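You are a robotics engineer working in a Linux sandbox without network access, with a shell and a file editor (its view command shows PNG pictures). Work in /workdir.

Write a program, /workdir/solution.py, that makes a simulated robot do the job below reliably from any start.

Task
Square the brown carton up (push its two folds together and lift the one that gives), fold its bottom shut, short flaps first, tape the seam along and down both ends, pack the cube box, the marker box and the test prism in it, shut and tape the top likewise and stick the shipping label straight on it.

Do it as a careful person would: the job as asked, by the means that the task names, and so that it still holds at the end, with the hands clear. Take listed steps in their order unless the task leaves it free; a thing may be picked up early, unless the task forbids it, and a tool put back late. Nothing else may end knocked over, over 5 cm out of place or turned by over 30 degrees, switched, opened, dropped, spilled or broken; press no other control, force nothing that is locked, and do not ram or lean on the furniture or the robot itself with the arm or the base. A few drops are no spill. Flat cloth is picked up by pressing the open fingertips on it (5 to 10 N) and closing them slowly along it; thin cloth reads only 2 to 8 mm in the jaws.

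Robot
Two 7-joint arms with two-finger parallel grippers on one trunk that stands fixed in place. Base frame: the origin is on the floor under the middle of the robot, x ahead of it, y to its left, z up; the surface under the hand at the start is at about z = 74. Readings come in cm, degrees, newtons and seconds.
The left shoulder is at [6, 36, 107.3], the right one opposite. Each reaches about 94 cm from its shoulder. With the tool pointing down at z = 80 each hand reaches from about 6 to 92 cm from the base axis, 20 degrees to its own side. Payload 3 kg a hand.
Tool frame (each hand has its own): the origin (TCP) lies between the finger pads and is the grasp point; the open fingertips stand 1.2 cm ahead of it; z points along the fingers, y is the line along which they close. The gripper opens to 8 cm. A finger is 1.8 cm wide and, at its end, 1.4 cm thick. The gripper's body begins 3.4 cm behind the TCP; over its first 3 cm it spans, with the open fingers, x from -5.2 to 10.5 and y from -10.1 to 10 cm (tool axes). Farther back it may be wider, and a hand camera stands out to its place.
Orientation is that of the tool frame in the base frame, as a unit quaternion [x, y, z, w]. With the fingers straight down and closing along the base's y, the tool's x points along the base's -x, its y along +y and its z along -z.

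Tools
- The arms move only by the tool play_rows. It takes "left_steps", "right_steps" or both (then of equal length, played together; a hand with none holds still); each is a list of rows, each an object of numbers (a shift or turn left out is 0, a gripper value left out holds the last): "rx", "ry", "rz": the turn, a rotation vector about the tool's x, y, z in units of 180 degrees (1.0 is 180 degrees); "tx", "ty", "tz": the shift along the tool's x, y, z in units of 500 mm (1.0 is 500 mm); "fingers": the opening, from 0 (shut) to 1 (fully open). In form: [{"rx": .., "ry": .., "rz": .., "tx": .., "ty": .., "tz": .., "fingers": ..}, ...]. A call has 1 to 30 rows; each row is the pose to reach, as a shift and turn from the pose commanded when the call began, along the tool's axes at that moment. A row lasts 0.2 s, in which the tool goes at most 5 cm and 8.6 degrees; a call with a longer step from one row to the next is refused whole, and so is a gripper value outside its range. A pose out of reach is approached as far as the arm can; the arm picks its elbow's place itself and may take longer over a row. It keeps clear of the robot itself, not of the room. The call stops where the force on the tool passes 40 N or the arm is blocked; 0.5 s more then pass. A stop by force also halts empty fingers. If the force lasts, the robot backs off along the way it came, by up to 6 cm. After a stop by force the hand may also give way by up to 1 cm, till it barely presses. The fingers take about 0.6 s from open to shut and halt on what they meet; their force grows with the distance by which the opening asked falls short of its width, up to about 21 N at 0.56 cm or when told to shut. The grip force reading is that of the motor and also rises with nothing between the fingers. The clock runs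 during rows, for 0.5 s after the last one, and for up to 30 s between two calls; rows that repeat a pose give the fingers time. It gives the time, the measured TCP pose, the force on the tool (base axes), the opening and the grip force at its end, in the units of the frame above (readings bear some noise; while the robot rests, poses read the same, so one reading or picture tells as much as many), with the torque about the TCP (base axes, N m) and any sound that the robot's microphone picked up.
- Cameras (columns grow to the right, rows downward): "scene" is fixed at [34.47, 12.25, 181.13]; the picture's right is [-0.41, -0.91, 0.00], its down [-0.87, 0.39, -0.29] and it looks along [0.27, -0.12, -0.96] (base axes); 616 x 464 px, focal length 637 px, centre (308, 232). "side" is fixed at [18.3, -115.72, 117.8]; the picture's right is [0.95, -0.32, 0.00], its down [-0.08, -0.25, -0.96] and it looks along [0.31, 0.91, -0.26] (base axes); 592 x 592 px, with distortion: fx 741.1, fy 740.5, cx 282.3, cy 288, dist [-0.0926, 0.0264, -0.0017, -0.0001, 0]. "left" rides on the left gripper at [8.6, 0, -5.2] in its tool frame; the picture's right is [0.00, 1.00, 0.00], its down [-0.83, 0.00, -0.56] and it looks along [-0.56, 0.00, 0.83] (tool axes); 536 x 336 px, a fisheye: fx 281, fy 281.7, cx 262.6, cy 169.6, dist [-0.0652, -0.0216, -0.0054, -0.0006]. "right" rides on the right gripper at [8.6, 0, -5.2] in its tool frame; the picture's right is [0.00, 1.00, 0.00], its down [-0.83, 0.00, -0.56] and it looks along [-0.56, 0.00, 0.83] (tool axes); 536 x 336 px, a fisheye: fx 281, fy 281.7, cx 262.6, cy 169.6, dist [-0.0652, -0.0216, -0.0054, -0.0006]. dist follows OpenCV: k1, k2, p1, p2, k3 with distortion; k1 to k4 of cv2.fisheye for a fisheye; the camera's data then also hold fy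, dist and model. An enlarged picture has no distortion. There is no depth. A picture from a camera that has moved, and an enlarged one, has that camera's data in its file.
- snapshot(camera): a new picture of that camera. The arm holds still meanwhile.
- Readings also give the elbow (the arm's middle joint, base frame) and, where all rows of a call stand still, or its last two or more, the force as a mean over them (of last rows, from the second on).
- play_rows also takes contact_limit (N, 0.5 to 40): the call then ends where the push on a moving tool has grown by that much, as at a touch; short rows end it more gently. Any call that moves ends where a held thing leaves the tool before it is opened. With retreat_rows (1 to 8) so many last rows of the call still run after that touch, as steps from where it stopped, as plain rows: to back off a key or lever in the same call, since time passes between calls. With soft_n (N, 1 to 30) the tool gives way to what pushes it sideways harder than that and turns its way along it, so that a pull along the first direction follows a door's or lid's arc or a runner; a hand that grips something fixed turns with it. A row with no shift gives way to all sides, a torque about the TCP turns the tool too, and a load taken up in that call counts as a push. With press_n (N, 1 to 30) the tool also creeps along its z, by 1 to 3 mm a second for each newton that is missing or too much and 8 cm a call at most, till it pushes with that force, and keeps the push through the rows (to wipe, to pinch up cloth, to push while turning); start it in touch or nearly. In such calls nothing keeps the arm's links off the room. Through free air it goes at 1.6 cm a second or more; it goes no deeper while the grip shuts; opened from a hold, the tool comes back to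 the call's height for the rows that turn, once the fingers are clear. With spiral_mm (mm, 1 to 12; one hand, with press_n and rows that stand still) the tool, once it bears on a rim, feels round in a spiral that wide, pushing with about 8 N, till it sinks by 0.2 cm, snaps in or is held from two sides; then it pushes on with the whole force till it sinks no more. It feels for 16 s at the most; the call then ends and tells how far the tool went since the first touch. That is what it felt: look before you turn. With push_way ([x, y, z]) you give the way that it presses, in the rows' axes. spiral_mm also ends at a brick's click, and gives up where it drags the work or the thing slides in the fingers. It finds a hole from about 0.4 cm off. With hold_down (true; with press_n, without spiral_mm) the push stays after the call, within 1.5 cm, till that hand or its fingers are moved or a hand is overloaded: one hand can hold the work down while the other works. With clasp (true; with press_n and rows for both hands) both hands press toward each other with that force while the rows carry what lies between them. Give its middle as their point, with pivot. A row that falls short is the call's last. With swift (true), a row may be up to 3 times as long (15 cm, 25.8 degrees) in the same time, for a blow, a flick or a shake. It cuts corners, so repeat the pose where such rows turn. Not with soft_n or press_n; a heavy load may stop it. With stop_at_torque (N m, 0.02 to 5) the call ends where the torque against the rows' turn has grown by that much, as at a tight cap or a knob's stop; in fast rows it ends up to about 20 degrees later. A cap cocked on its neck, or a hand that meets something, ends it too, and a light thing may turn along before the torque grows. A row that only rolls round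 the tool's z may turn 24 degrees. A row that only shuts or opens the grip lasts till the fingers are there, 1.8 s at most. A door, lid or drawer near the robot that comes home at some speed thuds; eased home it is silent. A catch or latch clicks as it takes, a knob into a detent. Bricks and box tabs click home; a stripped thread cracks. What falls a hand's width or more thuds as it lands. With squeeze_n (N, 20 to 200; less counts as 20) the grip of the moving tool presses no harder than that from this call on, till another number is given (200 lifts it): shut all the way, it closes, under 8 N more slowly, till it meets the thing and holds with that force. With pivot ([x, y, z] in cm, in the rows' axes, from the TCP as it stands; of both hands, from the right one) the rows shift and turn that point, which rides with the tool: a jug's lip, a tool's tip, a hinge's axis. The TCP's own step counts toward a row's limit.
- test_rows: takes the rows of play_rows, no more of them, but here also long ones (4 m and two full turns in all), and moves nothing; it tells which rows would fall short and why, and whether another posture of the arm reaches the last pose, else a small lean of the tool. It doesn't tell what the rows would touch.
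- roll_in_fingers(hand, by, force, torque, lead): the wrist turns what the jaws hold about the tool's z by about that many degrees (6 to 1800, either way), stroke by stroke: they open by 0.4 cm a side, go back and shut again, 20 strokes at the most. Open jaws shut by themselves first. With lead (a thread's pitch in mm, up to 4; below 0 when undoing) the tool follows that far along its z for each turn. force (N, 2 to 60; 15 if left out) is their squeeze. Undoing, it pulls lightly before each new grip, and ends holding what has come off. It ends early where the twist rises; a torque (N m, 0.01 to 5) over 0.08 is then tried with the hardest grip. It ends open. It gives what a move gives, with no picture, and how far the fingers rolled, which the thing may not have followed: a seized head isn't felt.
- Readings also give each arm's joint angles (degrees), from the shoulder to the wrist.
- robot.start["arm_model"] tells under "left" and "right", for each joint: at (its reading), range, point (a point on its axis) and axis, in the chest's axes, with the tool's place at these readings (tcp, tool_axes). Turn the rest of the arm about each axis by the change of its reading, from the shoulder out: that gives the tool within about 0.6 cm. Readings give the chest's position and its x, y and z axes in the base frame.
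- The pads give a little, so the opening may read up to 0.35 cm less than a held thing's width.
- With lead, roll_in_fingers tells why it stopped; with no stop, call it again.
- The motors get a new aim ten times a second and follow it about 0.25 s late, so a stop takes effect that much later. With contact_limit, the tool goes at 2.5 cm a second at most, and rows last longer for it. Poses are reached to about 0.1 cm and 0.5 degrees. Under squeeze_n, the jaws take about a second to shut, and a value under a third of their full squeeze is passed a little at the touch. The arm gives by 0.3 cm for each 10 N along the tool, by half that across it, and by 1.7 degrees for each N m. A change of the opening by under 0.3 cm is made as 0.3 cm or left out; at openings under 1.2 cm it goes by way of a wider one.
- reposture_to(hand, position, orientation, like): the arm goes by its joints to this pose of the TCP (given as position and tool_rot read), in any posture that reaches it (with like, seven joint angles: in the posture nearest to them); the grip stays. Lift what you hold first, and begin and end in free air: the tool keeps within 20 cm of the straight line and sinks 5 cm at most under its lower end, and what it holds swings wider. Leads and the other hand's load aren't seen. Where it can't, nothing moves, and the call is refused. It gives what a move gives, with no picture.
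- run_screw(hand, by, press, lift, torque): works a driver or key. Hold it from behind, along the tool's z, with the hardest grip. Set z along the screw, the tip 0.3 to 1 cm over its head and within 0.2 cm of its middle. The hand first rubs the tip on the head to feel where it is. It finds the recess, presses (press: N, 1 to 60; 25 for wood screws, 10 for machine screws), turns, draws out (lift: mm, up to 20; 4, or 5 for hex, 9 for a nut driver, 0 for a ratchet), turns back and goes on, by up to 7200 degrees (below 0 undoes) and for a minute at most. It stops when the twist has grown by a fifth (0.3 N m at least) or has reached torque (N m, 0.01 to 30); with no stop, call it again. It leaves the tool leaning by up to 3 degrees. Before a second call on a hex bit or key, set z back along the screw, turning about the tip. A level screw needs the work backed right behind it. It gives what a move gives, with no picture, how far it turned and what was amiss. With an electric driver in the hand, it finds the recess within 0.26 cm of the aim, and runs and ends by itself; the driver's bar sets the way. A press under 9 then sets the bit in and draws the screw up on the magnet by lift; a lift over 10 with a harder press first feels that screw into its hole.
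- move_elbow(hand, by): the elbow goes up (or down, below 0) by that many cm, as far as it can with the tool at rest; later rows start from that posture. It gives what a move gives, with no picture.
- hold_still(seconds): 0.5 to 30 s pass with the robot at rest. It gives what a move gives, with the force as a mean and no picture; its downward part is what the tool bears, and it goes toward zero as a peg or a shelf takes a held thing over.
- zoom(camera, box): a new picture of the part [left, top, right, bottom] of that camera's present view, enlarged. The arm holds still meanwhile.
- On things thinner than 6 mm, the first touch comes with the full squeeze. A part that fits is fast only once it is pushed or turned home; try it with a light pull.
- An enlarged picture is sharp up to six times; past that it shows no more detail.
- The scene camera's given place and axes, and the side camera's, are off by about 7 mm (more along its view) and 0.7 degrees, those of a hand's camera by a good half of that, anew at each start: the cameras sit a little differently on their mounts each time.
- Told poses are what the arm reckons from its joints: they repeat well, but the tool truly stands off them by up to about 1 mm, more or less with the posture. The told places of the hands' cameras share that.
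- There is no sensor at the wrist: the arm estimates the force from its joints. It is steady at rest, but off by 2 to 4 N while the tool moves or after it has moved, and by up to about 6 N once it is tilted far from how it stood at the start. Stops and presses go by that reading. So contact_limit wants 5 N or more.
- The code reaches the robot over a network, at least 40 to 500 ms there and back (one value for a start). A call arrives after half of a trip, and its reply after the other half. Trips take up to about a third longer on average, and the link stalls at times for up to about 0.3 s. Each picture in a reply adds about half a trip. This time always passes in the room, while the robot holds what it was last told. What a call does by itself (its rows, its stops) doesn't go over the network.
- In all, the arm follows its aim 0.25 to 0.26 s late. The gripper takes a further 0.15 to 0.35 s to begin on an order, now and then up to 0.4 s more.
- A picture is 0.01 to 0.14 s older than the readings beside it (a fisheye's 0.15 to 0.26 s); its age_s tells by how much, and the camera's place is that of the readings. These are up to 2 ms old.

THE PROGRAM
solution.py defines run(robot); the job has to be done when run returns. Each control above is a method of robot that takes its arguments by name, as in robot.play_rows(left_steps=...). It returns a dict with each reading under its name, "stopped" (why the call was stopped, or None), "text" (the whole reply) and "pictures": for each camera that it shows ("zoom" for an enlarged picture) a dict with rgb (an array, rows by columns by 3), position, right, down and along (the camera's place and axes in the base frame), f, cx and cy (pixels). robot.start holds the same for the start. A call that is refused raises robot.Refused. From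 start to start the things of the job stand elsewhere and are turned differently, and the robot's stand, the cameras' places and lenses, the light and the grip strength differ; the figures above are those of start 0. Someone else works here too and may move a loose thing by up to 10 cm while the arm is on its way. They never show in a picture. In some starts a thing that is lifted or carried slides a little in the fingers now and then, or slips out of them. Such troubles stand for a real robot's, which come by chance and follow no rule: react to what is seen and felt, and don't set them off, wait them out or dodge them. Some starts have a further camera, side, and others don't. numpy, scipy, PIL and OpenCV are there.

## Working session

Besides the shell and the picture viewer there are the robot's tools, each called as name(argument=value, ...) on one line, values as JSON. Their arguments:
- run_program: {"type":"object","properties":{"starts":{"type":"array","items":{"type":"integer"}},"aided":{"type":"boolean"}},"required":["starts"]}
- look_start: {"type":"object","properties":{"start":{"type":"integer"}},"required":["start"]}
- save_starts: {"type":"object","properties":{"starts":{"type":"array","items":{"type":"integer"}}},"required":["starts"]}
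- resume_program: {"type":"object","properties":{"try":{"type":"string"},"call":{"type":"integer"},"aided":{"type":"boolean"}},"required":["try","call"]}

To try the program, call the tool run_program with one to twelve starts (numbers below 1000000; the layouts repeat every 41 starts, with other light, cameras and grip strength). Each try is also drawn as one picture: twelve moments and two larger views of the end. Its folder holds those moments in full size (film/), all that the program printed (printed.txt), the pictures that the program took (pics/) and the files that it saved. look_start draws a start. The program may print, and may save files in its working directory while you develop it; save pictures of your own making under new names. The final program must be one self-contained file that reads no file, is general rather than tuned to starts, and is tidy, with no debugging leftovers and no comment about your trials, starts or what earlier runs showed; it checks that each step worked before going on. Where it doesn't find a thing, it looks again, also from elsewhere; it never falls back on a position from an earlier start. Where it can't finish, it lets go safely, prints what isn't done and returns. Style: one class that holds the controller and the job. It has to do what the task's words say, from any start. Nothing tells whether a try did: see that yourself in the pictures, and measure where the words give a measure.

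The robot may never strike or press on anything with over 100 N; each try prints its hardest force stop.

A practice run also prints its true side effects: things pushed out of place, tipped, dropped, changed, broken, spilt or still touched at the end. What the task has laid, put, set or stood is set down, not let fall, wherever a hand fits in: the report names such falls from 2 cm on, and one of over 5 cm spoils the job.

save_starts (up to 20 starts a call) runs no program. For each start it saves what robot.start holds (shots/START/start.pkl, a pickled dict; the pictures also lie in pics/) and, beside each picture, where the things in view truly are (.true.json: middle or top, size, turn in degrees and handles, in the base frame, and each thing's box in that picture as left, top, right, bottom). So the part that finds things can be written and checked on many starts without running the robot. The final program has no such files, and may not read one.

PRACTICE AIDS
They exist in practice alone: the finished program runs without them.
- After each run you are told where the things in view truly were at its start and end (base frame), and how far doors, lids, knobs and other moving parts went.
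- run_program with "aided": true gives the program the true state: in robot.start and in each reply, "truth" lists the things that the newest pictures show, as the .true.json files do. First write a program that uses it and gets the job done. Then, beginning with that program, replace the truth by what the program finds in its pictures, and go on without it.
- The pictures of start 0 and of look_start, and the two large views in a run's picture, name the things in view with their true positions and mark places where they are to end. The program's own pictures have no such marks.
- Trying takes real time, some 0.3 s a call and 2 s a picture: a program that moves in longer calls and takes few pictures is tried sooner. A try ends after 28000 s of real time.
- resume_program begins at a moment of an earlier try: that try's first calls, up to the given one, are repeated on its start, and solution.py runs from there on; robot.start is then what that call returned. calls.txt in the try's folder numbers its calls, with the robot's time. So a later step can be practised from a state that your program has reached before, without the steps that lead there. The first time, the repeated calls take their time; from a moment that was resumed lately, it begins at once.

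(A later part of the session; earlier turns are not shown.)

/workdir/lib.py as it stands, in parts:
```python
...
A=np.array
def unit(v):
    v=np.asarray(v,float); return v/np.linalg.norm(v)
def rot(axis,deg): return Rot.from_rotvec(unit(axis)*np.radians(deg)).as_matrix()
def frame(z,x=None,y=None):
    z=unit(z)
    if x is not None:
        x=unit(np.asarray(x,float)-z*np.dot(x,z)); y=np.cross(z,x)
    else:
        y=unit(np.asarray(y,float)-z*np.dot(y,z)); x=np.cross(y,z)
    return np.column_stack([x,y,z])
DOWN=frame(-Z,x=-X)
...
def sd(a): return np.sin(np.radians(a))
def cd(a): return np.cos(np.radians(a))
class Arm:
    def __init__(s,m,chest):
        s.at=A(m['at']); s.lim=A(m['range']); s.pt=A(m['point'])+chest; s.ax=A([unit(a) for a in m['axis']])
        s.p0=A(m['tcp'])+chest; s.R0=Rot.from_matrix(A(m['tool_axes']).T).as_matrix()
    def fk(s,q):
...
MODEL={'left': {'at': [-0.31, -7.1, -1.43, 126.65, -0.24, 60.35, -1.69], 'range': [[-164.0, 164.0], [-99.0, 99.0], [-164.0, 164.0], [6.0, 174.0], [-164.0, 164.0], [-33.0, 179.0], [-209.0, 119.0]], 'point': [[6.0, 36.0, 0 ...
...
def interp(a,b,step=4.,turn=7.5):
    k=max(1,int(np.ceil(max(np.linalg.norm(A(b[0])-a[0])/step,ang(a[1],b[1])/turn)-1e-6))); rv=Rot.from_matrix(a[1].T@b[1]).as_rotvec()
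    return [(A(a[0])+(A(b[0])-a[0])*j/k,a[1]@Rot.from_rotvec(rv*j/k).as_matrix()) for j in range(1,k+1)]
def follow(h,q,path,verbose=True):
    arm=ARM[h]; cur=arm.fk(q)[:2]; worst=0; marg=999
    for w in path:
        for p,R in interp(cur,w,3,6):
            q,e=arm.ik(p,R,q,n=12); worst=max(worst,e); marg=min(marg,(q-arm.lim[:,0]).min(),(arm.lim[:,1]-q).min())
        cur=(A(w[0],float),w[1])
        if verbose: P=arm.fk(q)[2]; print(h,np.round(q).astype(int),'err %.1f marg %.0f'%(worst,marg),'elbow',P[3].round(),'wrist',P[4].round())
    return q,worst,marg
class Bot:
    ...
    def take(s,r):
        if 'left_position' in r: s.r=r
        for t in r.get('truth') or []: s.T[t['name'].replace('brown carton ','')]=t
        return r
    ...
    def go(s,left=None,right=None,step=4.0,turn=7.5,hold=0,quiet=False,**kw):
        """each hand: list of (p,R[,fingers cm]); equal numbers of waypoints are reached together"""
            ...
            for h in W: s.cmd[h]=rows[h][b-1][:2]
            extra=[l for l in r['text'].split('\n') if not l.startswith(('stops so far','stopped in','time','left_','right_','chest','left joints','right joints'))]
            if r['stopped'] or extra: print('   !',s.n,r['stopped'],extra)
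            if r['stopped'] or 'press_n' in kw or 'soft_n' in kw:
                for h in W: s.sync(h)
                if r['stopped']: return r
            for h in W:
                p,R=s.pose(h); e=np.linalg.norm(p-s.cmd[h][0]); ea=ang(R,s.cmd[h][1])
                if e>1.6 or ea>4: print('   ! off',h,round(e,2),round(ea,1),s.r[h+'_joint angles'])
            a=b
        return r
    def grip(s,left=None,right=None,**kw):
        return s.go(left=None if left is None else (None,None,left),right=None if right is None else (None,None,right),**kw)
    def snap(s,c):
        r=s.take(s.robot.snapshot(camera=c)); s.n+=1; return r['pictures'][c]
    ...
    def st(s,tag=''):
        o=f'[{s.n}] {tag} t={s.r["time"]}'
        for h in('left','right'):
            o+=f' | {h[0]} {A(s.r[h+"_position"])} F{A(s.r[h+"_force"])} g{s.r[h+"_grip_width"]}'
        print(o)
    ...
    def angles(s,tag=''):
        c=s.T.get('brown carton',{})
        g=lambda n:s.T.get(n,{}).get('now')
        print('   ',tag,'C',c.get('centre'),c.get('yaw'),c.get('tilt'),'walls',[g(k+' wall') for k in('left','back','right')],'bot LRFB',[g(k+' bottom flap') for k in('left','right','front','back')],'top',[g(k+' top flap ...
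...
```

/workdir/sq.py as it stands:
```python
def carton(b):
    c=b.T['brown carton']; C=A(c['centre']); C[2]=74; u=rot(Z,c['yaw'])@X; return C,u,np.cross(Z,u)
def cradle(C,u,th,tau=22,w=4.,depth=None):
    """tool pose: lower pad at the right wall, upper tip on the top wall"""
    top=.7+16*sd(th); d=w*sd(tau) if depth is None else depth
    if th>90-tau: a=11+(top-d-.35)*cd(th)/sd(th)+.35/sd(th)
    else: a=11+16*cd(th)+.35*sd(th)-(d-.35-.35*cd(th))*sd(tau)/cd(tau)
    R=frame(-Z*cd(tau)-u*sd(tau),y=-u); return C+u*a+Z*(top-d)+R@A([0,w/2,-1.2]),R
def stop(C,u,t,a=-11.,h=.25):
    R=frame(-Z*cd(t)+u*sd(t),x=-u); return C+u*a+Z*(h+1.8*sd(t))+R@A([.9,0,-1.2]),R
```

```bash
cd /workdir
cat > t1.py <<'E'
exec(open('lib.py').read()); exec(open('sq.py').read())
follow('left',[0.4,15.6,-0.3,129.6,0.2,34.7,0],[([60,36,88],rot(Z,-110)@DOWN)]); print([-15.4,16.2,15.1,129.4,-7.7,35.0,-104.3])
C=A([57.3,-.8,74]); u=rot(Z,-81)@X
q=follow('left',[16.2,34.4,8.6,125.1,-7.7,19.7,-50.4],[stop(C,u,25)])[0]; print([-12.8, 39.6, 33.6, 131.4, 0.4, 4.8, -68.2])
pl,RL=stop(C,u,25)
follow('left',[-12.8, 39.6, 33.6, 131.4, 0.4, 4.8, -68.2],[(pl-u*2+Z*4,RL),(pl-u*20+Z*20,RL)]); print([-101.6, 19.9, 99.6, 145.7, 8.9, 34.7, -90.2])
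follow('right',[-7.0, 35.7, 14.9, 120.4, 27.2, 28.8, -27.8],[cradle(C,u,t) for t in(20,40,60,76)]); print([0.3, 17.1, 18.3, 123.0, 24.9, 40.0, -10.2])
pl,RL=stop(C,u,3,-11.6); follow('left',MODEL['left']['at'],[(pl+Z*12,RL),(pl,RL)]); print([16.2,34.4,8.6,125.1,-7.7,19.7,-50.4])
E
python3 t1.py
```

```text
left [ -15   16   15  129   -7   35 -105] err 0.0 marg 44 elbow [ 22.  38. 135.] wrist [ 51.  37. 109.]
[-15.4, 16.2, 15.1, 129.4, -7.7, 35.0, -104.3]
left [-16  42  36 131   3   3 -73] err 0.0 marg 36 elbow [ 33.  38. 126.] wrist [45. 21. 93.]
[-12.8, 39.6, 33.6, 131.4, 0.4, 4.8, -68.2]
left [-24  36  42 135   1   7 -72] err 0.0 marg 39 elbow [ 30.  40. 129.] wrist [45. 23. 97.]
left [-105   19  104  146   10   36  -90] err 0.0 marg 28 elbow [ 12.  46. 138.] wrist [ 42.  38. 114.]
[-101.6, 19.9, 99.6, 145.7, 8.9, 34.7, -90.2]
right [ -7  30  15 122  27  33 -26] err 0.0 marg 52 elbow [ 29. -37. 131.] wrist [ 54. -30. 101.]
right [ -6  24  16 123  27  37 -22] err 0.0 marg 51 elbow [ 26. -36. 133.] wrist [ 53. -28. 106.]
right [ -3  20  17 124  27  39 -16] err 0.0 marg 50 elbow [ 24. -34. 134.] wrist [ 53. -25. 109.]
right [  0  18  18 123  26  39 -12] err 0.0 marg 50 elbow [ 23. -33. 135.] wrist [ 52. -22. 110.]
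[0.3, 17.1, 18.3, 123.0, 24.9, 40.0, -10.2]
left [ 13  18  12 129  -2  32 -54] err 0.0 marg 41 elbow [ 22.  30. 135.] wrist [ 47.  17. 108.]
left [ 16  34   9 126  -7  19 -51] err 0.0 marg 41 elbow [ 29.  28. 129.] wrist [48. 17. 96.]
[16.2, 34.4, 8.6, 125.1, -7.7, 19.7, -50.4]
```

```bash
cd /workdir; cat > plan.py <<'E'
class Kin:
    """Batched kinematics of one arm, with spheres that cover its links."""
    def __init__(s,m,chest,axes=np.eye(3)):
        s.at=A(m['at']); s.lim=A(m['range']); s.pt=A(m['point'])@axes+chest; s.ax=A([unit(a) for a in m['axis']])@axes
        s.p0=A(m['tcp'])@axes+chest; s.R0=Rot.from_matrix((A(m['tool_axes'])@axes).T).as_matrix()
        s.K=A([np.cross(np.eye(3),a) for a in s.ax]); s.K2=s.K@s.K
        P,W=s.pt,s.ax; d=W[4]*np.sign(W[4]@(P[4]-P[3])); b=-W[5]; T=lambda *v:s.p0+s.R0@A(v,float)
        balls=[(1,P[1]+5.5*W[1],6.5),(1,P[1]-5.5*W[1],6.5),(1,(P[1]+P[2])/2,6),(2,P[2],6),(2,P[3]+5.5*W[3],6.2),(3,P[3]-5.5*W[3],6.2),(3,P[4]-36*d,6),
            (4,P[4]-27*d,6),(4,P[4]-19*d+3*b,5.5),(4,P[4]-10*d+8*b,4),(4,P[4]+8*b,5),(5,P[4],5.5),(5,T(0,0,-24.5),5),(5,T(0,0,-18.5),5),(6,T(0,0,-13),4.5),(6,T(0,-6,-12.5),3),
            (6,T(0,-7.3,-6.7),3.4),(6,T(0,-2.5,-6.7),3.4),(6,T(0,2.5,-6.7),3.4),(6,T(0,7.3,-6.7),3.4),(6,T(9.3,0,-6.3),1.9),(6,T(5.5,0,-8),1.2),(6,T(-3.6,0,-6.2),2.1),(6,T(0,0,-.8),2)]
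        s.link=A([x[0] for x in balls]); s.ball=A([x[1] for x in balls]); s.rad=A([x[2] for x in balls],float)
    def chain(s,q):
        a=np.radians(q-s.at)[:,:,None,None]; Rs=np.eye(3)+np.sin(a)*s.K+(1-np.cos(a))*s.K2
        ts=s.pt-(Rs@s.pt[:,:,None])[...,0]; R=Rs.copy(); t=ts.copy()
        for i in range(1,7):
            t[:,i]=t[:,i-1]+(R[:,i-1]@ts[:,i,:,None])[...,0]; R[:,i]=R[:,i-1]@Rs[:,i]
        return R,t
    def tool(s,q):
        R,t=s.chain(np.atleast_2d(q).astype(float)); return R[:,6]@s.p0+t[:,6],R[:,6]@s.R0
    def balls(s,q):
        R,t=s.chain(np.atleast_2d(q).astype(float)); return (R[:,s.link]@s.ball[:,:,None])[...,0]+t[:,s.link]
    def solve(s,q,p,Rg,n=3):
        for _ in range(n):
            R,t=s.chain(q); tcp=R[:,6]@s.p0+t[:,6]; P=(R@s.pt[:,:,None])[...,0]+t; W=(R@s.ax[:,:,None])[...,0]
            e=np.hstack([(p-tcp)/30,Rot.from_matrix(Rg@(R[:,6]@s.R0).transpose(0,2,1)).as_rotvec()]); m=np.linalg.norm(e,axis=1)
            J=np.concatenate([np.cross(W,tcp[:,None]-P)/30,W],2)
            d=J@np.linalg.solve(J.transpose(0,2,1)@J+1e-3*np.eye(6),(e*np.minimum(1,.4/(m+1e-9))[:,None])[...,None])
            q=np.clip(q+np.degrees(d[...,0]),s.lim[:,0],s.lim[:,1])
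        return q,m*30
    def postures(s,p,R,n=160,seed=0):
        rng=np.random.default_rng(seed); q=s.lim.mean(1)+rng.uniform(-.45,.45,(n,7))*np.ptp(s.lim,axis=1); q[:,3]=rng.uniform(80,150,n)
        q,e=s.solve(q,p,R,35); return q[e<.05]
    def follow(s,q,poses):
        out=[]; worst=np.zeros(len(q))
        for p,R in poses:
            q,e=s.solve(q,p,R); worst=np.maximum(worst,e); out.append(q)
        return A(out),worst
KIN={h:Kin(MODEL[h],A([0,0,107.3])) for h in MODEL}
def dense(path,step=3.,turn=6.):
    out=[(A(path[0][0],float),path[0][1])]
    for w in path[1:]: out+=interp(out[-1],(out[-1][0] if w[0] is None else w[0],out[-1][1] if w[1] is None else w[1]),step,turn)
    return out
def box_gap(B,box):
    c,R,half=box; d=np.abs((B-c)@R)-half
    return np.linalg.norm(np.maximum(d,0),axis=-1)+np.minimum(d.max(-1),0)
def room_gap(h,Q,boxes=(),other=None,n=16):
    """least clearance of the first n spheres, per posture"""
    k=KIN[h]; B=k.balls(Q.reshape(-1,7))[:,:n]; g=np.minimum(np.minimum(56-B[...,1],104-B[...,0]),B[...,2]-74)
    for box in boxes: g=np.minimum(g,box_gap(B,box))
    g=(g-k.rad[:n]).min(1); g=g.reshape(Q.shape[:-1])
    if other is not None:
        ko=KIN['left' if h=='right' else 'right']; O=ko.balls(other)[:,6:]; B=k.balls(Q.reshape(-1,7)).reshape(Q.shape[0],-1,len(k.rad),3)[:,:,6:]
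        D=np.linalg.norm(B[:,:,:,None]-O[:,None,None],axis=-1)-k.rad[6:,None]-ko.rad[6:]
        g=np.minimum(g,D.min((2,3)).reshape(g.shape))
    return g
def rank(h,path,boxes=(),other=None,q=None,show=4):
    k=KIN[h]; ps=dense(path); q=k.postures(*ps[0]) if q is None else np.atleast_2d(q).astype(float)
    if not len(q): print('no posture'); return None
    Q,err=k.follow(q,ps); marg=np.minimum(Q-k.lim[:,0],k.lim[:,1]-Q).min((0,2)); gap=room_gap(h,Q,boxes,other).min(0)
    speed=np.abs(np.diff(Q,axis=0)).max((0,2)) if len(Q)>1 else marg*0
    far=np.abs(q-k.at)@A([1,1,1,.3,1,.3,.1])
    sc=np.minimum(marg,25)/5+np.minimum(gap,5)*1.5-err*10-np.maximum(speed-10,0)*.2-far/150
    o=np.argsort(-sc)
    for i in o[:show]: print(h,'sc %.1f marg %.0f gap %.1f err %.2f sp %.0f'%(sc[i],marg[i],gap[i],err[i],speed[i]),Q[0,i].round().astype(int),Q[-1,i].round().astype(int))
    return Q[:,o[0]]
def goq(b,h,q,seg=35):
    """joint-space move in short legs"""
    k=KIN[h]; q0=A(b.r[h+'_joint angles']); n=int(np.ceil((np.abs(q-q0)*[1,1,1,1,.6,.6,.3]).max()/seg)); Q=np.linspace(q0,q,n*6+1)
    print('   goq',h,n,'gap %.1f'%room_gap(h,Q[:,None],other=A(b.r[('left' if h=='right' else 'right')+'_joint angles']),n=24).min(),'lowest',k.balls(Q)[...,2].min().round())
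    for qq in Q[6::6]:
        p,R=k.tool(qq); r=b.take(b.robot.reposture_to(hand=h,position=p[0].tolist(),orientation=Rot.from_matrix(R[0]).as_quat().tolist(),like=qq.tolist())); b.n+=1
        if r['stopped']: print('   ! repost',r['stopped'])
    b.cmd[h]=(p[0],R[0]); print('   at',b.r[h+'_joint angles'],q.round(),b.r['time'])
E
cat > su.py <<'E'
def standup(C,u,goal,tau=25):
    """tool poses that stand the lying tube up, gripped by its upper flap; goal = middle of the standing tube"""
    v=np.cross(Z,u); K=np.column_stack([u,v,Z]); g=A([0,-11.3,8.2]); mid=C+Z*8.35
    Rg=frame(Y*cd(tau)-Z*sd(tau),x=X); R1=frame(Y,x=X); K1=rot(Z,-180)@rot(X,-90)
    corners=A([[i*11.4,j*13.1,k*8.35] for i in(-1,1) for j in(-1,1) for k in(-1,1)])
    out=[(mid+K@(g-Rg[:,2]*8),K@Rg),(mid+K@g,K@Rg)]; yaw0=np.degrees(np.arctan2(u[1],u[0])); carry=[]
    for f in np.linspace(0,1,13)[1:]:
        Kf=rot(Z,yaw0+(-180-yaw0)*f)@rot(X,-90*min(1,f*1.2)); c=mid+(A([*goal,0])-mid)*f; c[2]=74-(corners@Kf.T)[:,2].min()+2.5*min(1,f*4)
        carry.append((c+Kf@g,Kf@(rot(X,-tau*max(0,1-f*3))@R1)))
    return out,carry
E
cat > t1.py <<'E'
for f in('lib','plan','sq','su'): exec(open(f+'.py').read())
import time
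for x,xg in((57,52),(47,45),(68,64)):
    t=time.time(); out,carry=standup(A([x,.8,74]),rot(Z,-81)@X,[xg,-5]); print(carry[-1][0],carry[-1][1].round(1).tolist())
    rank('right',out+carry); print(time.time()-t)
E
python3 t1.py
```

```text
[ 52.  -13.2 100.9] [[-1.0, -0.0, 0.0], [-0.0, 1.0, -0.0], [0.0, -0.0, -1.0]]
right sc 10.5 marg 21 gap 17.5 err 0.00 sp 9 [  49   -3    7  153 -116   48   61] [ 30  -2  -3 130   0  51  26]
right sc 10.3 marg 21 gap 17.5 err 0.00 sp 9 [   2   -4   55  153 -116   45   63] [-27  -3  54 130   3  51  24]
right sc 10.3 marg 21 gap 17.5 err 0.00 sp 9 [  -2   -5   59  153 -116   45   63] [-36  -3  62 130   4  51  24]
right sc 10.2 marg 20 gap 17.5 err 0.00 sp 9 [  68   -3  -12  154 -116   49   61] [ 49  -2 -22 130  -1  51  27]
0.1200113296508789
[ 45.  -13.2 100.9] [[-1.0, -0.0, 0.0], [-0.0, 1.0, -0.0], [0.0, -0.0, -1.0]]
right sc 8.9 marg 13 gap 17.5 err 0.00 sp 9 [ 26 -13  48 161 -97  47  61] [  5 -13  25 142   7  50  25]
right sc 8.9 marg 13 gap 17.5 err 0.00 sp 8 [ 46 -10  27 161 -99  52  61] [ 26 -12   5 142   1  50  29]
right sc 8.8 marg 13 gap 17.5 err 0.00 sp 8 [  56   -9   17  161 -100   54   60] [ 36 -12  -5 142  -1  50  31]
right sc 8.8 marg 13 gap 17.5 err 0.01 sp 10 [ 10 -20  64 161 -95  40  62] [-13 -16  43 141  14  51  20]
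0.1003720760345459
[ 64.  -13.2 100.9] [[-1.0, -0.0, 0.0], [-0.0, 1.0, -0.0], [0.0, -0.0, -1.0]]
right sc 11.2 marg 28 gap 17.5 err 0.00 sp 9 [   3   10   41  141 -129   45   58] [-21  23  47 106 -19  60  34]
right sc 11.1 marg 28 gap 17.5 err 0.00 sp 9 [   2   10   42  141 -129   45   58] [-22  23  48 106 -20  60  34]
right sc 11.1 marg 28 gap 17.5 err 0.00 sp 9 [  -1   10   45  141 -129   46   57] [-25  25  52 106 -22  61  36]
right sc 11.0 marg 27 gap 17.5 err 0.00 sp 9 [  -9   12   53  141 -129   47   56] [-32  30  61 105 -30  63  40]
0.09488105773925781
```

```bash
cd /workdir; tail -2 runs/021_start0/calls.txt; cat > e8.py <<'E'
def run(robot):
    b=Bot(robot); b.snap('side'); C,u,v=carton(b); b.angles()
    out,carry=standup(C,u,[52,-5]); pre=(out[0][0]+Z*12,out[0][1])
    b.go(right=(b.cmd['right'][0]+Z*12,None,4),left=([50,30,107],DOWN,0))
    Q=rank('right',[pre]+out+carry,show=1); goq(b,'right',Q[0])
    b.go(right=out,step=2,hold=3); b.st('at flap'); b.snap('side'); b.angles()
    b.grip(right=0); b.st('gripped'); b.snap('side'); b.angles()
    b.go(right=carry[:5],step=1.5,turn=4,hold=2); b.st(); b.snap('side'); b.angles()
    b.go(right=carry[5:],step=1.5,turn=4,hold=3); b.st(); b.snap('side'); b.angles(); b.q()
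    p,R=carry[-1]
    for dz in(1,2,2.5):
        b.go(right=(p-Z*dz,R),step=.3,hold=2); b.st(); b.snap('side'); b.angles()
    b.grip(right=3); b.go(right=(p+Z*8,R),step=1); b.snap('side'); b.angles('standing'); print(b.T['front wall'] if 'front wall' in b.T else '',b.T['back wall'],b.T['brown carton'])
E
./mk plan.py sq.py su.py e8.py
```

```text
42 141.1 s hold_still
43 141.3 s snapshot
```

resume_program(try="021_start0", call=43, aided=true)

```text
start 0: the program ran to its end; ended at 180 s after 23 calls; force stops 0; side effects: none; picture: runs/022_start0/film.png
truly, at the start (base frame, cm): brown carton middle [59.2, -11.2, 74.2], turned -86.0 degrees; cube box middle [45.8, 42.3, 75.5], turned -3.0 degrees; brown carton inside top [54.8, -11.6, 82.3], turned -86.0 degrees; marker box middle [51.3, 20.2, 75.7], turned 110.0 degrees; test prism middle [58.3, 35.9, 75.8], turned 150.0 degrees; shipping label middle [71.8, 23.9, 81.5], turned -61.0 degrees; brown carton left bottom flap middle [50.3, -8.9, 74.8], turned to 0.0 degrees (shut 90.0, open 0.0); brown carton front bottom flap middle [50.1, -11.9, 74.2], turned to 0.0 degrees (shut 90.0, open 0.0); brown carton left wall middle [59.0, -8.2, 74.8], turned to 2.0 degrees (shut 90.0, open 0.0); brown carton back bottom flap middle [51.3, -27.9, 75.1], turned to 0.0 degrees (shut 90.0, open 0.0); brown carton back wall middle [60.4, -27.2, 75.1], turned to 178.0 degrees (shut 90.0, open 0.0); brown carton right bottom flap middle [51.9, -30.8, 74.5], turned to -0.0 degrees (shut 90.0, open 0.0); brown carton right wall middle [60.7, -30.2, 74.5], turned to 2.0 degrees (shut 90.0, open 0.0); brown carton left top flap middle [67.7, -7.6, 74.8], turned to 0.0 degrees (shut 90.0, open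 0.0); brown carton front top flap middle [68.3, -10.5, 74.2], turned to 0.0 degrees (shut 90.0, open 0.0); brown carton back top flap middle [69.5, -26.5, 75.1], turned to 0.0 degrees (shut 90.0, open 0.0)
truly, at the end (base frame, cm): brown carton middle [54.8, 2.9, 87.1], turned -180.0 degrees; cube box middle [45.8, 42.3, 75.5], turned -3.0 degrees; brown carton inside top [54.8, -5.3, 91.6], turned -180.0 degrees; marker box middle [51.3, 20.5, 75.7], turned 110.0 degrees; test prism middle [58.3, 35.9, 75.8], turned 150.0 degrees; shipping label middle [71.8, 23.9, 81.5], turned -61.0 degrees; brown carton back bottom flap middle [51.9, -13.2, 96.3], turned to -0.1 degrees (shut 90.0, open 0.0); brown carton right bottom flap middle [42.2, -5.1, 95.9], turned to -0.0 degrees (shut 90.0, open 0.0); brown carton left bottom flap middle [64.5, -5.2, 95.9], turned to -0.0 degrees (shut 90.0, open 0.0); brown carton front bottom flap middle [54.8, 2.9, 96.3], turned to 0.2 degrees (shut 90.0, open 0.0); brown carton back wall middle [51.9, -13.2, 87.1], turned to 100.5 degrees (shut 90.0, open 0.0); brown carton right wall middle [42.2, -5.1, 87.1], turned to 79.5 degrees (shut 90.0, open 0.0); brown carton left wall middle [64.5, -5.2, 87.1], turned to 79.5 degrees (shut 90.0, open 0.0); brown carton back top flap middle [51.9, -13.2, 78.0], turned to 0.1 degrees (shut 90.0, open 0.0); brown carton right top flap middle [42.2, -5.1, 78.4], turned to -0.0 degrees (shut 90.0, open 0.0); brown carton left top flap middle [64.5, -5.2, 78.4], turned to -0.0 degrees (shut 90.0, open 0.0)
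truly, parts that move: brown carton left bottom flap turns from 90 (shut) to 0 (open) degrees: 0 at the start, 0 to 0 on the way, -0 at the end; brown carton front bottom flap turns from 90 (shut) to 0 (open) degrees: 0 at the start, 0 to 0.2 on the way, 0.2 at the end; brown carton left wall turns from 90 (shut) to 0 (open) degrees: 2 at the start, 2 to 135 on the way, 79.5 at the end; brown carton back bottom flap turns from 90 (shut) to 0 (open) degrees: 0 at the start, -2.4 to 0.1 on the way, -0.1 at the end; brown carton back wall turns from 90 (shut) to 0 (open) degrees: 178 at the start, 45 to 178 on the way, 100.5 at the end; brown carton right bottom flap turns from 90 (shut) to 0 (open) degrees: -0 at the start, -0 to -0 on the way, -0 at the end; brown carton right wall turns from 90 (shut) to 0 (open) degrees: 2 at the start, 2 to 135 on the way, 79.5 at the end; brown carton left top flap turns from 90 (shut) to 0 (open) degrees: 0 at the start, 0 to 0 on the way, -0 at the end
-81.0 0 walls [89.8, 90.2, 89.8] bot LRFB [-0.0, -0.0, 0.2, 0.1] top [-0.0, -0.0, None, 0.1]
right sc 10.5 marg 21 gap 17.5 err 0.00 sp 9 [ 15 -26  36 153 -97  26  41] [-12  -2  38 130   2  51  25]
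   goq right 3 gap 16.2 lowest 102.0
   at [15.8, -25.8, 35.3, 153.3, -97.8, 27.0, 41.6] [ 15. -26.  36. 153. -97.  26.  41.] 150.6
[6] at flap t=153.8 | l [ 50.05  30.05 107.03] F[-0.7  1.1  1. ] g0.0 | r [45.96 -1.02 90.57] F[1.3 4.7 3.3] g4.01
     C [57.1, 0.8, 74.2] -81.0 0 walls [89.8, 90.2, 89.8] bot LRFB [-0.0, -0.0, 0.2, 0.1] top [-0.0, -0.0, 0.1, 0.1]
[8] gripped t=155.7 | l [ 50.04  30.04 107.03] F[-0.8  1.1  0.9] g0.0 | r [46.03 -0.98 90.82] F[2.  4.  7.8] g1.04
     C [57.1, 0.8, 74.2] -81.0 0 walls [89.8, 90.2, 89.8] bot LRFB [-0.0, -0.0, 0.2, -1.3] top [-0.0, -0.0, 0.1, 0.1]
[10]  t=160.5 | l [ 50.05  30.04 107.03] F[0.  1.5 1.3] g0.0 | r [ 53.13  -0.45 105.47] F[0.3 0.3 1.4] g0.32
     C [51.8, 3.7, 86.0] -122.0 44 walls [79.9, 100.1, 79.9] bot LRFB [-0.0, -0.0, 0.2, -0.7] top [-0.0, -0.0, 0.1, 0.1]
[13]  t=168.1 | l [ 50.05  30.04 107.02] F[-0.3  0.3  1.5] g0.0 | r [ 51.97 -13.22 100.85] F[ 1.1  1.2 -0.3] g0.32
     C [54.7, 2.6, 88.8] 180.0 87 walls [80.0, 100.0, 80.0] bot LRFB [-0.0, -0.0, 0.2, -2.4] top [-0.0, -0.0, 0.1, 0.1]
   q [-27.0, -20.7, 32.5, 137.3, 12.7, 61.4, -2.5] [-6.0, -1.9, 32.2, 130.2, 1.4, 51.3, 25.3]
[15]  t=170.4 | l [ 50.05  30.04 107.03] F[-0.5  0.5  1.5] g0.0 | r [ 51.99 -13.25  99.93] F[0.7 0.7 1.2] g0.32
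     C [54.7, 2.6, 87.9] 180.0 87 walls [80.0, 100.0, 80.0] bot LRFB [-0.0, -0.0, 0.2, -2.4] top [-0.0, -0.0, 0.1, 0.1]
[17]  t=172.6 | l [ 50.05  30.04 107.03] F[-0.6  0.   1.4] g0.0 | r [ 52.01 -13.2   98.92] F[0.4 0.5 1.8] g0.32
     C [54.7, 2.8, 87.2] -180.0 89 walls [80.0, 100.0, 80.0] bot LRFB [-0.0, -0.0, 0.2, -1.4] top [-0.0, -0.0, 0.1, 0.1]
[19]  t=174.5 | l [ 50.05  30.04 107.03] F[-0.4  0.1  1.6] g0.0 | r [ 52.03 -13.22  98.53] F[ 1.5 -0.1  5.2] g0.32
     C [54.7, 2.9, 87.2] -180.0 90 walls [79.9, 100.1, 79.9] bot LRFB [-0.0, -0.0, 0.2, -0.2] top [-0.0, -0.0, 0.1, 0.1]
    standing C [54.8, 2.9, 87.1] -180.0 90 walls [79.5, 100.5, 79.5] bot LRFB [-0.0, -0.0, 0.2, -0.1] top [-0.0, -0.0, 0.1, 0.1]
 {'name': 'brown carton back wall', 'centre': [51.9, -13.2, 87.1], 'moves': 'turns', 'axis': [0.0, 0.0, 1.0], 'pivot': [40.9, -13.0, 87.1], 'now': 100.5, 'shut_open': [90.0, 0.0]} {'name': 'brown carton', 'centre': [54.8, 2.9, 87.1], 'size': [22.0, 10.1, 0.4], 'yaw': -180.0, 'tilt': 90, 'foot_top_z': [82.1, 92.2]}
```

```bash
cd /workdir; tail -1 runs/022_start0/calls.txt; cat > fl.py <<'E'
def standing(b):
    T=b.T; c=(A(T['left wall']['centre'])+T['right wall']['centre'])/2; return c
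E
cat > e9.py <<'E'
def run(robot):
    b=Bot(robot); b.snap('side'); c=standing(b); H=A([c[0],c[1],92.2]); print(H)
    def tip(s,a,r=6.5,d=0):
        R=frame(-Z,x=Y*s); return H+Y*s*(8+r*sd(a)-d)+Z*r*cd(a)-R@A([.9,0,1.2]),R
    up=lambda w,z:(w[0]+Z*z,w[1],0)
    b.go(left=up(tip(1,0,d=-8),8),right=up(tip(-1,0,d=-8),8)); b.q()
    b.go(left=[up(tip(1,0,d=.7),6),tip(1,0,d=.7)],right=[up(tip(-1,0,d=.7),6),tip(-1,0,d=.7)],step=1.5,hold=3); b.st('in'); b.q()
    a0=0
    for a in(5,10,20,30,45,60,90):
        b.go(left=[tip(1,x) for x in np.linspace(a0,a,5)],right=[tip(-1,x) for x in np.linspace(a0,a,5)],step=1,hold=3); b.st(a); b.snap('side'); b.angles(); a0=a
    b.go(left=[tip(1,x,r=6.5+(90-x)/30) for x in np.linspace(90,10,12)]+[up(tip(1,0),10)],right=[tip(-1,x,r=6.5+(90-x)/30) for x in np.linspace(90,10,12)]+[up(tip(-1,0),10)],step=1,hold=3); b.snap('side'); b.angles('released')
E
./mk plan.py sq.py fl.py e9.py
```

```text
66 179.7 s snapshot
```

resume_program(try="022_start0", call=66, aided=true)

```text
start 0: the program ran to its end; ended at 214 s after 20 calls; force stops 0; side effects: none; picture: runs/023_start0/film.png
truly, at the start (base frame, cm): brown carton middle [59.2, -11.2, 74.2], turned -86.0 degrees; cube box middle [45.8, 42.3, 75.5], turned -3.0 degrees; brown carton inside top [54.8, -11.6, 82.3], turned -86.0 degrees; marker box middle [51.3, 20.2, 75.7], turned 110.0 degrees; test prism middle [58.3, 35.9, 75.8], turned 150.0 degrees; shipping label middle [71.8, 23.9, 81.5], turned -61.0 degrees; brown carton left bottom flap middle [50.3, -8.9, 74.8], turned to 0.0 degrees (shut 90.0, open 0.0); brown carton front bottom flap middle [50.1, -11.9, 74.2], turned to 0.0 degrees (shut 90.0, open 0.0); brown carton left wall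 middle [59.0, -8.2, 74.8], turned to 2.0 degrees (shut 90.0, open 0.0); brown carton back bottom flap middle [51.3, -27.9, 75.1], turned to 0.0 degrees (shut 90.0, open 0.0); brown carton back wall middle [60.4, -27.2, 75.1], turned to 178.0 degrees (shut 90.0, open 0.0); brown carton right bottom flap middle [51.9, -30.8, 74.5], turned to -0.0 degrees (shut 90.0, open 0.0); brown carton right wall middle [60.7, -30.2, 74.5], turned to 2.0 degrees (shut 90.0, open 0.0); brown carton left top flap middle [67.7, -7.6, 74.8], turned to 0.0 degrees (shut 90.0, open 0.0); brown carton front top flap middle [68.3, -10.5, 74.2], turned to 0.0 degrees (shut 90.0, open 0.0); brown carton back top flap middle [69.5, -26.5, 75.1], turned to 0.0 degrees (shut 90.0, open 0.0)
truly, at the end (base frame, cm): brown carton middle [54.7, 3.0, 87.1], turned 180.0 degrees; cube box middle [45.8, 42.3, 75.5], turned -3.0 degrees; brown carton inside top [54.7, -5.1, 91.6], turned 180.0 degrees; marker box middle [51.3, 20.5, 75.7], turned 110.0 degrees; test prism middle [58.3, 35.9, 75.8], turned 150.0 degrees; shipping label middle [71.8, 23.9, 81.5], turned -61.0 degrees; brown carton front bottom flap middle [54.8, 6.0, 95.0], turned to -47.6 degrees (shut 90.0, open 0.0); brown carton back bottom flap middle [53.7, -16.3, 95.0], turned to -47.2 degrees (shut 90.0, open 0.0); brown carton right bottom flap middle [43.0, -5.0, 95.9], turned to -0.0 degrees (shut 90.0, open 0.0); brown carton left bottom flap middle [65.4, -5.2, 95.9], turned to -0.0 degrees (shut 90.0, open 0.0); brown carton back wall middle [53.7, -13.3, 87.1], turned to 93.5 degrees (shut 90.0, open 0.0); brown carton right wall middle [43.0, -5.1, 87.1], turned to 86.5 degrees (shut 90.0, open 0.0); brown carton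 left wall middle [65.4, -5.2, 87.1], turned to 86.5 degrees (shut 90.0, open 0.0); brown carton front top flap middle [54.7, 3.0, 78.0], turned to 1.3 degrees (shut 90.0, open 0.0); brown carton back top flap middle [53.7, -13.3, 78.0], turned to 0.1 degrees (shut 90.0, open 0.0); brown carton right top flap middle [43.0, -5.0, 78.4], turned to -0.0 degrees (shut 90.0, open 0.0)
truly, parts that move: brown carton left bottom flap turns from 90 (shut) to 0 (open) degrees: 0 at the start, 0 to 0 on the way, -0 at the end; brown carton front bottom flap turns from 90 (shut) to 0 (open) degrees: 0 at the start, -90.4 to 0.2 on the way, -47.6 at the end; brown carton left wall turns from 90 (shut) to 0 (open) degrees: 2 at the start, 2 to 89.8 on the way, 86.5 at the end; brown carton back bottom flap turns from 90 (shut) to 0 (open) degrees: 0 at the start, -89.7 to 0.1 on the way, -47.2 at the end; brown carton back wall turns from 90 (shut) to 0 (open) degrees: 178 at the start, 90.2 to 178 on the way, 93.5 at the end; brown carton right bottom flap turns from 90 (shut) to 0 (open) degrees: -0 at the start, -0 to -0 on the way, -0 at the end; brown carton right wall turns from 90 (shut) to 0 (open) degrees: 2 at the start, 2 to 89.8 on the way, 86.5 at the end; brown carton left top flap turns from 90 (shut) to 0 (open) degrees: 0 at the start, 0 to 0 on the way, -0 at the end
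[53.35 -5.15 92.2 ]
   q [-9.4, -2.2, 38.0, 119.5, 1.0, 62.0, -62.1] [-4.9, -9.3, 22.5, 127.1, 3.9, 61.6, -74.6]
[3] in t=187.7 | l [53.28  1.26 99.78] F[-0.2  1.2  1.7] g0.0 | r [ 53.38 -11.59  99.91] F[0.  1.4 0.9] g0.0
   q [-18.6, 20.1, 58.8, 115.0, -21.3, 56.0, -39.2] [-0.3, 2.7, 27.8, 126.8, -1.8, 50.8, -61.3]
[4] 5 t=190.0 | l [53.3   2.5  99.79] F[ 0.1 -3.4  0.4] g0.0 | r [ 53.37 -12.74  99.93] F[0.3 4.4 0.7] g0.0
     C [54.8, 3.0, 87.1] 180.0 90 walls [84.3, 95.7, 84.3] bot LRFB [-0.0, -0.0, -5.5, -4.9] top [-0.0, -0.0, 1.3, 0.1]
[6] 10 t=192.7 | l [53.33  2.99 99.74] F[ 0.2 -4.4  2.4] g0.0 | r [ 53.35 -13.29  99.84] F[-0.1  5.   1.4] g0.0
     C [54.8, 3.0, 87.1] 180.0 90 walls [86.1, 93.9, 86.1] bot LRFB [-0.0, -0.0, -10.0, -9.1] top [-0.0, -0.0, 1.3, 0.1]
[8] 20 t=195.3 | l [53.39  4.02 99.53] F[ 0.5 -6.5  3.2] g0.0 | r [ 53.3  -14.29  99.66] F[-0.1  6.6  3. ] g0.0
     C [54.8, 3.0, 87.1] 180.0 90 walls [86.1, 93.9, 86.1] bot LRFB [-0.0, -0.0, -19.5, -18.0] top [-0.0, -0.0, 1.3, 0.1]
[10] 30 t=198.0 | l [53.38  5.05 99.12] F[-0.8 -5.6  5.1] g0.0 | r [ 53.34 -15.43  99.18] F[-0.3  5.1  4.2] g0.0
     C [54.8, 3.0, 87.1] 180.0 90 walls [86.1, 93.9, 86.1] bot LRFB [-0.0, -0.0, -29.4, -29.1] top [-0.0, -0.0, 1.3, 0.1]
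[12] 45 t=200.6 | l [53.39  6.5  98.13] F[ 1.  -4.   3.8] g0.0 | r [ 53.4 -16.7  98.2] F[-0.7  4.9  5. ] g0.0
     C [54.8, 3.0, 87.1] 180.0 90 walls [86.1, 93.9, 86.1] bot LRFB [-0.0, -0.0, -45.0, -43.5] top [-0.0, -0.0, 1.2, 0.1]
[14] 60 t=203.3 | l [53.37  7.56 96.78] F[ 0.7 -1.7  5.4] g0.0 | r [ 53.4  -17.86  96.88] F[-0.3  2.9  6.8] g0.0
     C [54.7, 3.0, 87.1] 180.0 90 walls [86.4, 93.6, 86.4] bot LRFB [-0.0, -0.0, -60.5, -58.9] top [-0.0, -0.0, 1.1, 0.2]
[16] 90 t=205.9 | l [53.4   8.53 93.61] F[-0.2  1.1  6.7] g0.0 | r [ 53.42 -18.78  93.66] F[-1.  -0.2  6.1] g0.0
     C [54.8, 3.0, 87.1] 180.0 90 walls [86.4, 93.6, 86.4] bot LRFB [-0.0, -0.0, -90.4, -89.7] top [-0.0, -0.0, 1.5, -0.1]
    released C [54.7, 3.0, 87.1] 180.0 90 walls [86.5, 93.5, 86.5] bot LRFB [-0.0, -0.0, -47.6, -47.2] top [-0.0, -0.0, 1.3, 0.1]
```

```bash
cd /workdir
cat >> fl.py <<'E'
def pair_gap(QL,QR):
    a=KIN['left'].balls(QL)[:,6:]; c=KIN['right'].balls(QR)[:,6:]
    D=np.linalg.norm(a[:,:,None]-c[:,None],axis=-1)-KIN['left'].rad[6:,None]-KIN['right'].rad[6:]; i=np.unravel_index(D.argmin(),D.shape); return round(D.min(),1),i[0],i[1]+6,i[2]+6
def pusher(H,o,half,a,r,lean,gap=0,side=0):
    """closed fingers on the outer face of a flap folded in by a; o = outward"""
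    R=frame(-Z*cd(lean)-o*sd(lean),x=o); n=o*cd(a)+Z*sd(a); e=-o*sd(a)+Z*cd(a)
    edge=.9 if n@R[:,0]<0 else -.9
    return H+o*half+e*r+n*(.35+gap)-R@A([edge*min(1,abs(n@R[:,0])*5),0,1.2]),R
E
cat > t1.py <<'E'
for f in('lib','plan','sq','su','fl'): exec(open(f+'.py').read())
for H in(A([54,-5,91.85]),A([45,-10,84]),A([64,-10,84])):
  for lean in(15,25):
    P={h:[pusher(H,o,11,a,5,lean) for a in range(0,136,5)] for h,o in(('left',X),('right',-X))}
    QL=rank('left',P['left'],show=1); QR=rank('right',P['right'],show=1); print(H,lean,pair_gap(QL,QR))
E
python3 t1.py
```

```text
left sc 11.5 marg 47 gap 8.6 err 0.00 sp 2 [  27   51   10   53    0   89 -146] [  27   42   11   80    1   70 -145]
right sc 12.1 marg 26 gap 24.0 err 0.00 sp 1 [ 15 -10  29 148 -10  31  52] [ 12   9  24 140 -33  23  65]
[54.   -5.   91.85] 15 (np.float64(-1.5), np.int64(18), np.int64(9), np.int64(12))
no posture
right sc 11.5 marg 23 gap 23.3 err 0.00 sp 1 [ 35 -10   7 151 -38  25  75] [ 32   8   2 142 -57  17  88]
[54.   -5.   91.85] 25 (np.float64(nan), np.int64(0), np.int64(6), np.int64(6))
left sc 11.6 marg 55 gap 8.6 err 0.00 sp 1 [  27   44   17   79   -2   70 -139] [  28   43   17   94   -2   56 -136]
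right sc 8.4 marg 8 gap 16.2 err 0.00 sp 2 [ 39 -13   5 166 -31  18  73] [ 36  11  -4 153 -64   8  95]
[ 45 -10  84] 15 (np.float64(-0.7), np.int64(27), np.int64(10), np.int64(10))
left sc 11.5 marg 47 gap 8.4 err 0.00 sp 2 [  24   52   21   66   -1   83 -139] [  24   49   22   84    0   68 -139]
right sc 7.8 marg 11 gap 15.5 err 0.00 sp 2 [-17 -64  93 163  84  39   3] [-40 -66 110 152 103  35 -14]
[ 45 -10  84] 25 (np.float64(5.9), np.int64(19), np.int64(22), np.int64(22))
no posture
right sc 12.1 marg 34 gap 16.2 err 0.00 sp 1 [ 23   9   6 140 -25  19  52] [ 25  26   0 129 -29  13  53]
[ 64 -10  84] 15 (np.float64(nan), np.int64(0), np.int64(6), np.int64(6))
no posture
right sc 11.7 marg 33 gap 15.5 err 0.00 sp 1 [ 31   9  -5 141 -56  12  80] [ 34  27 -13 128 -63   5  86]
[ 64 -10  84] 25 (np.float64(nan), np.int64(0), np.int64(6), np.int64(6))
```

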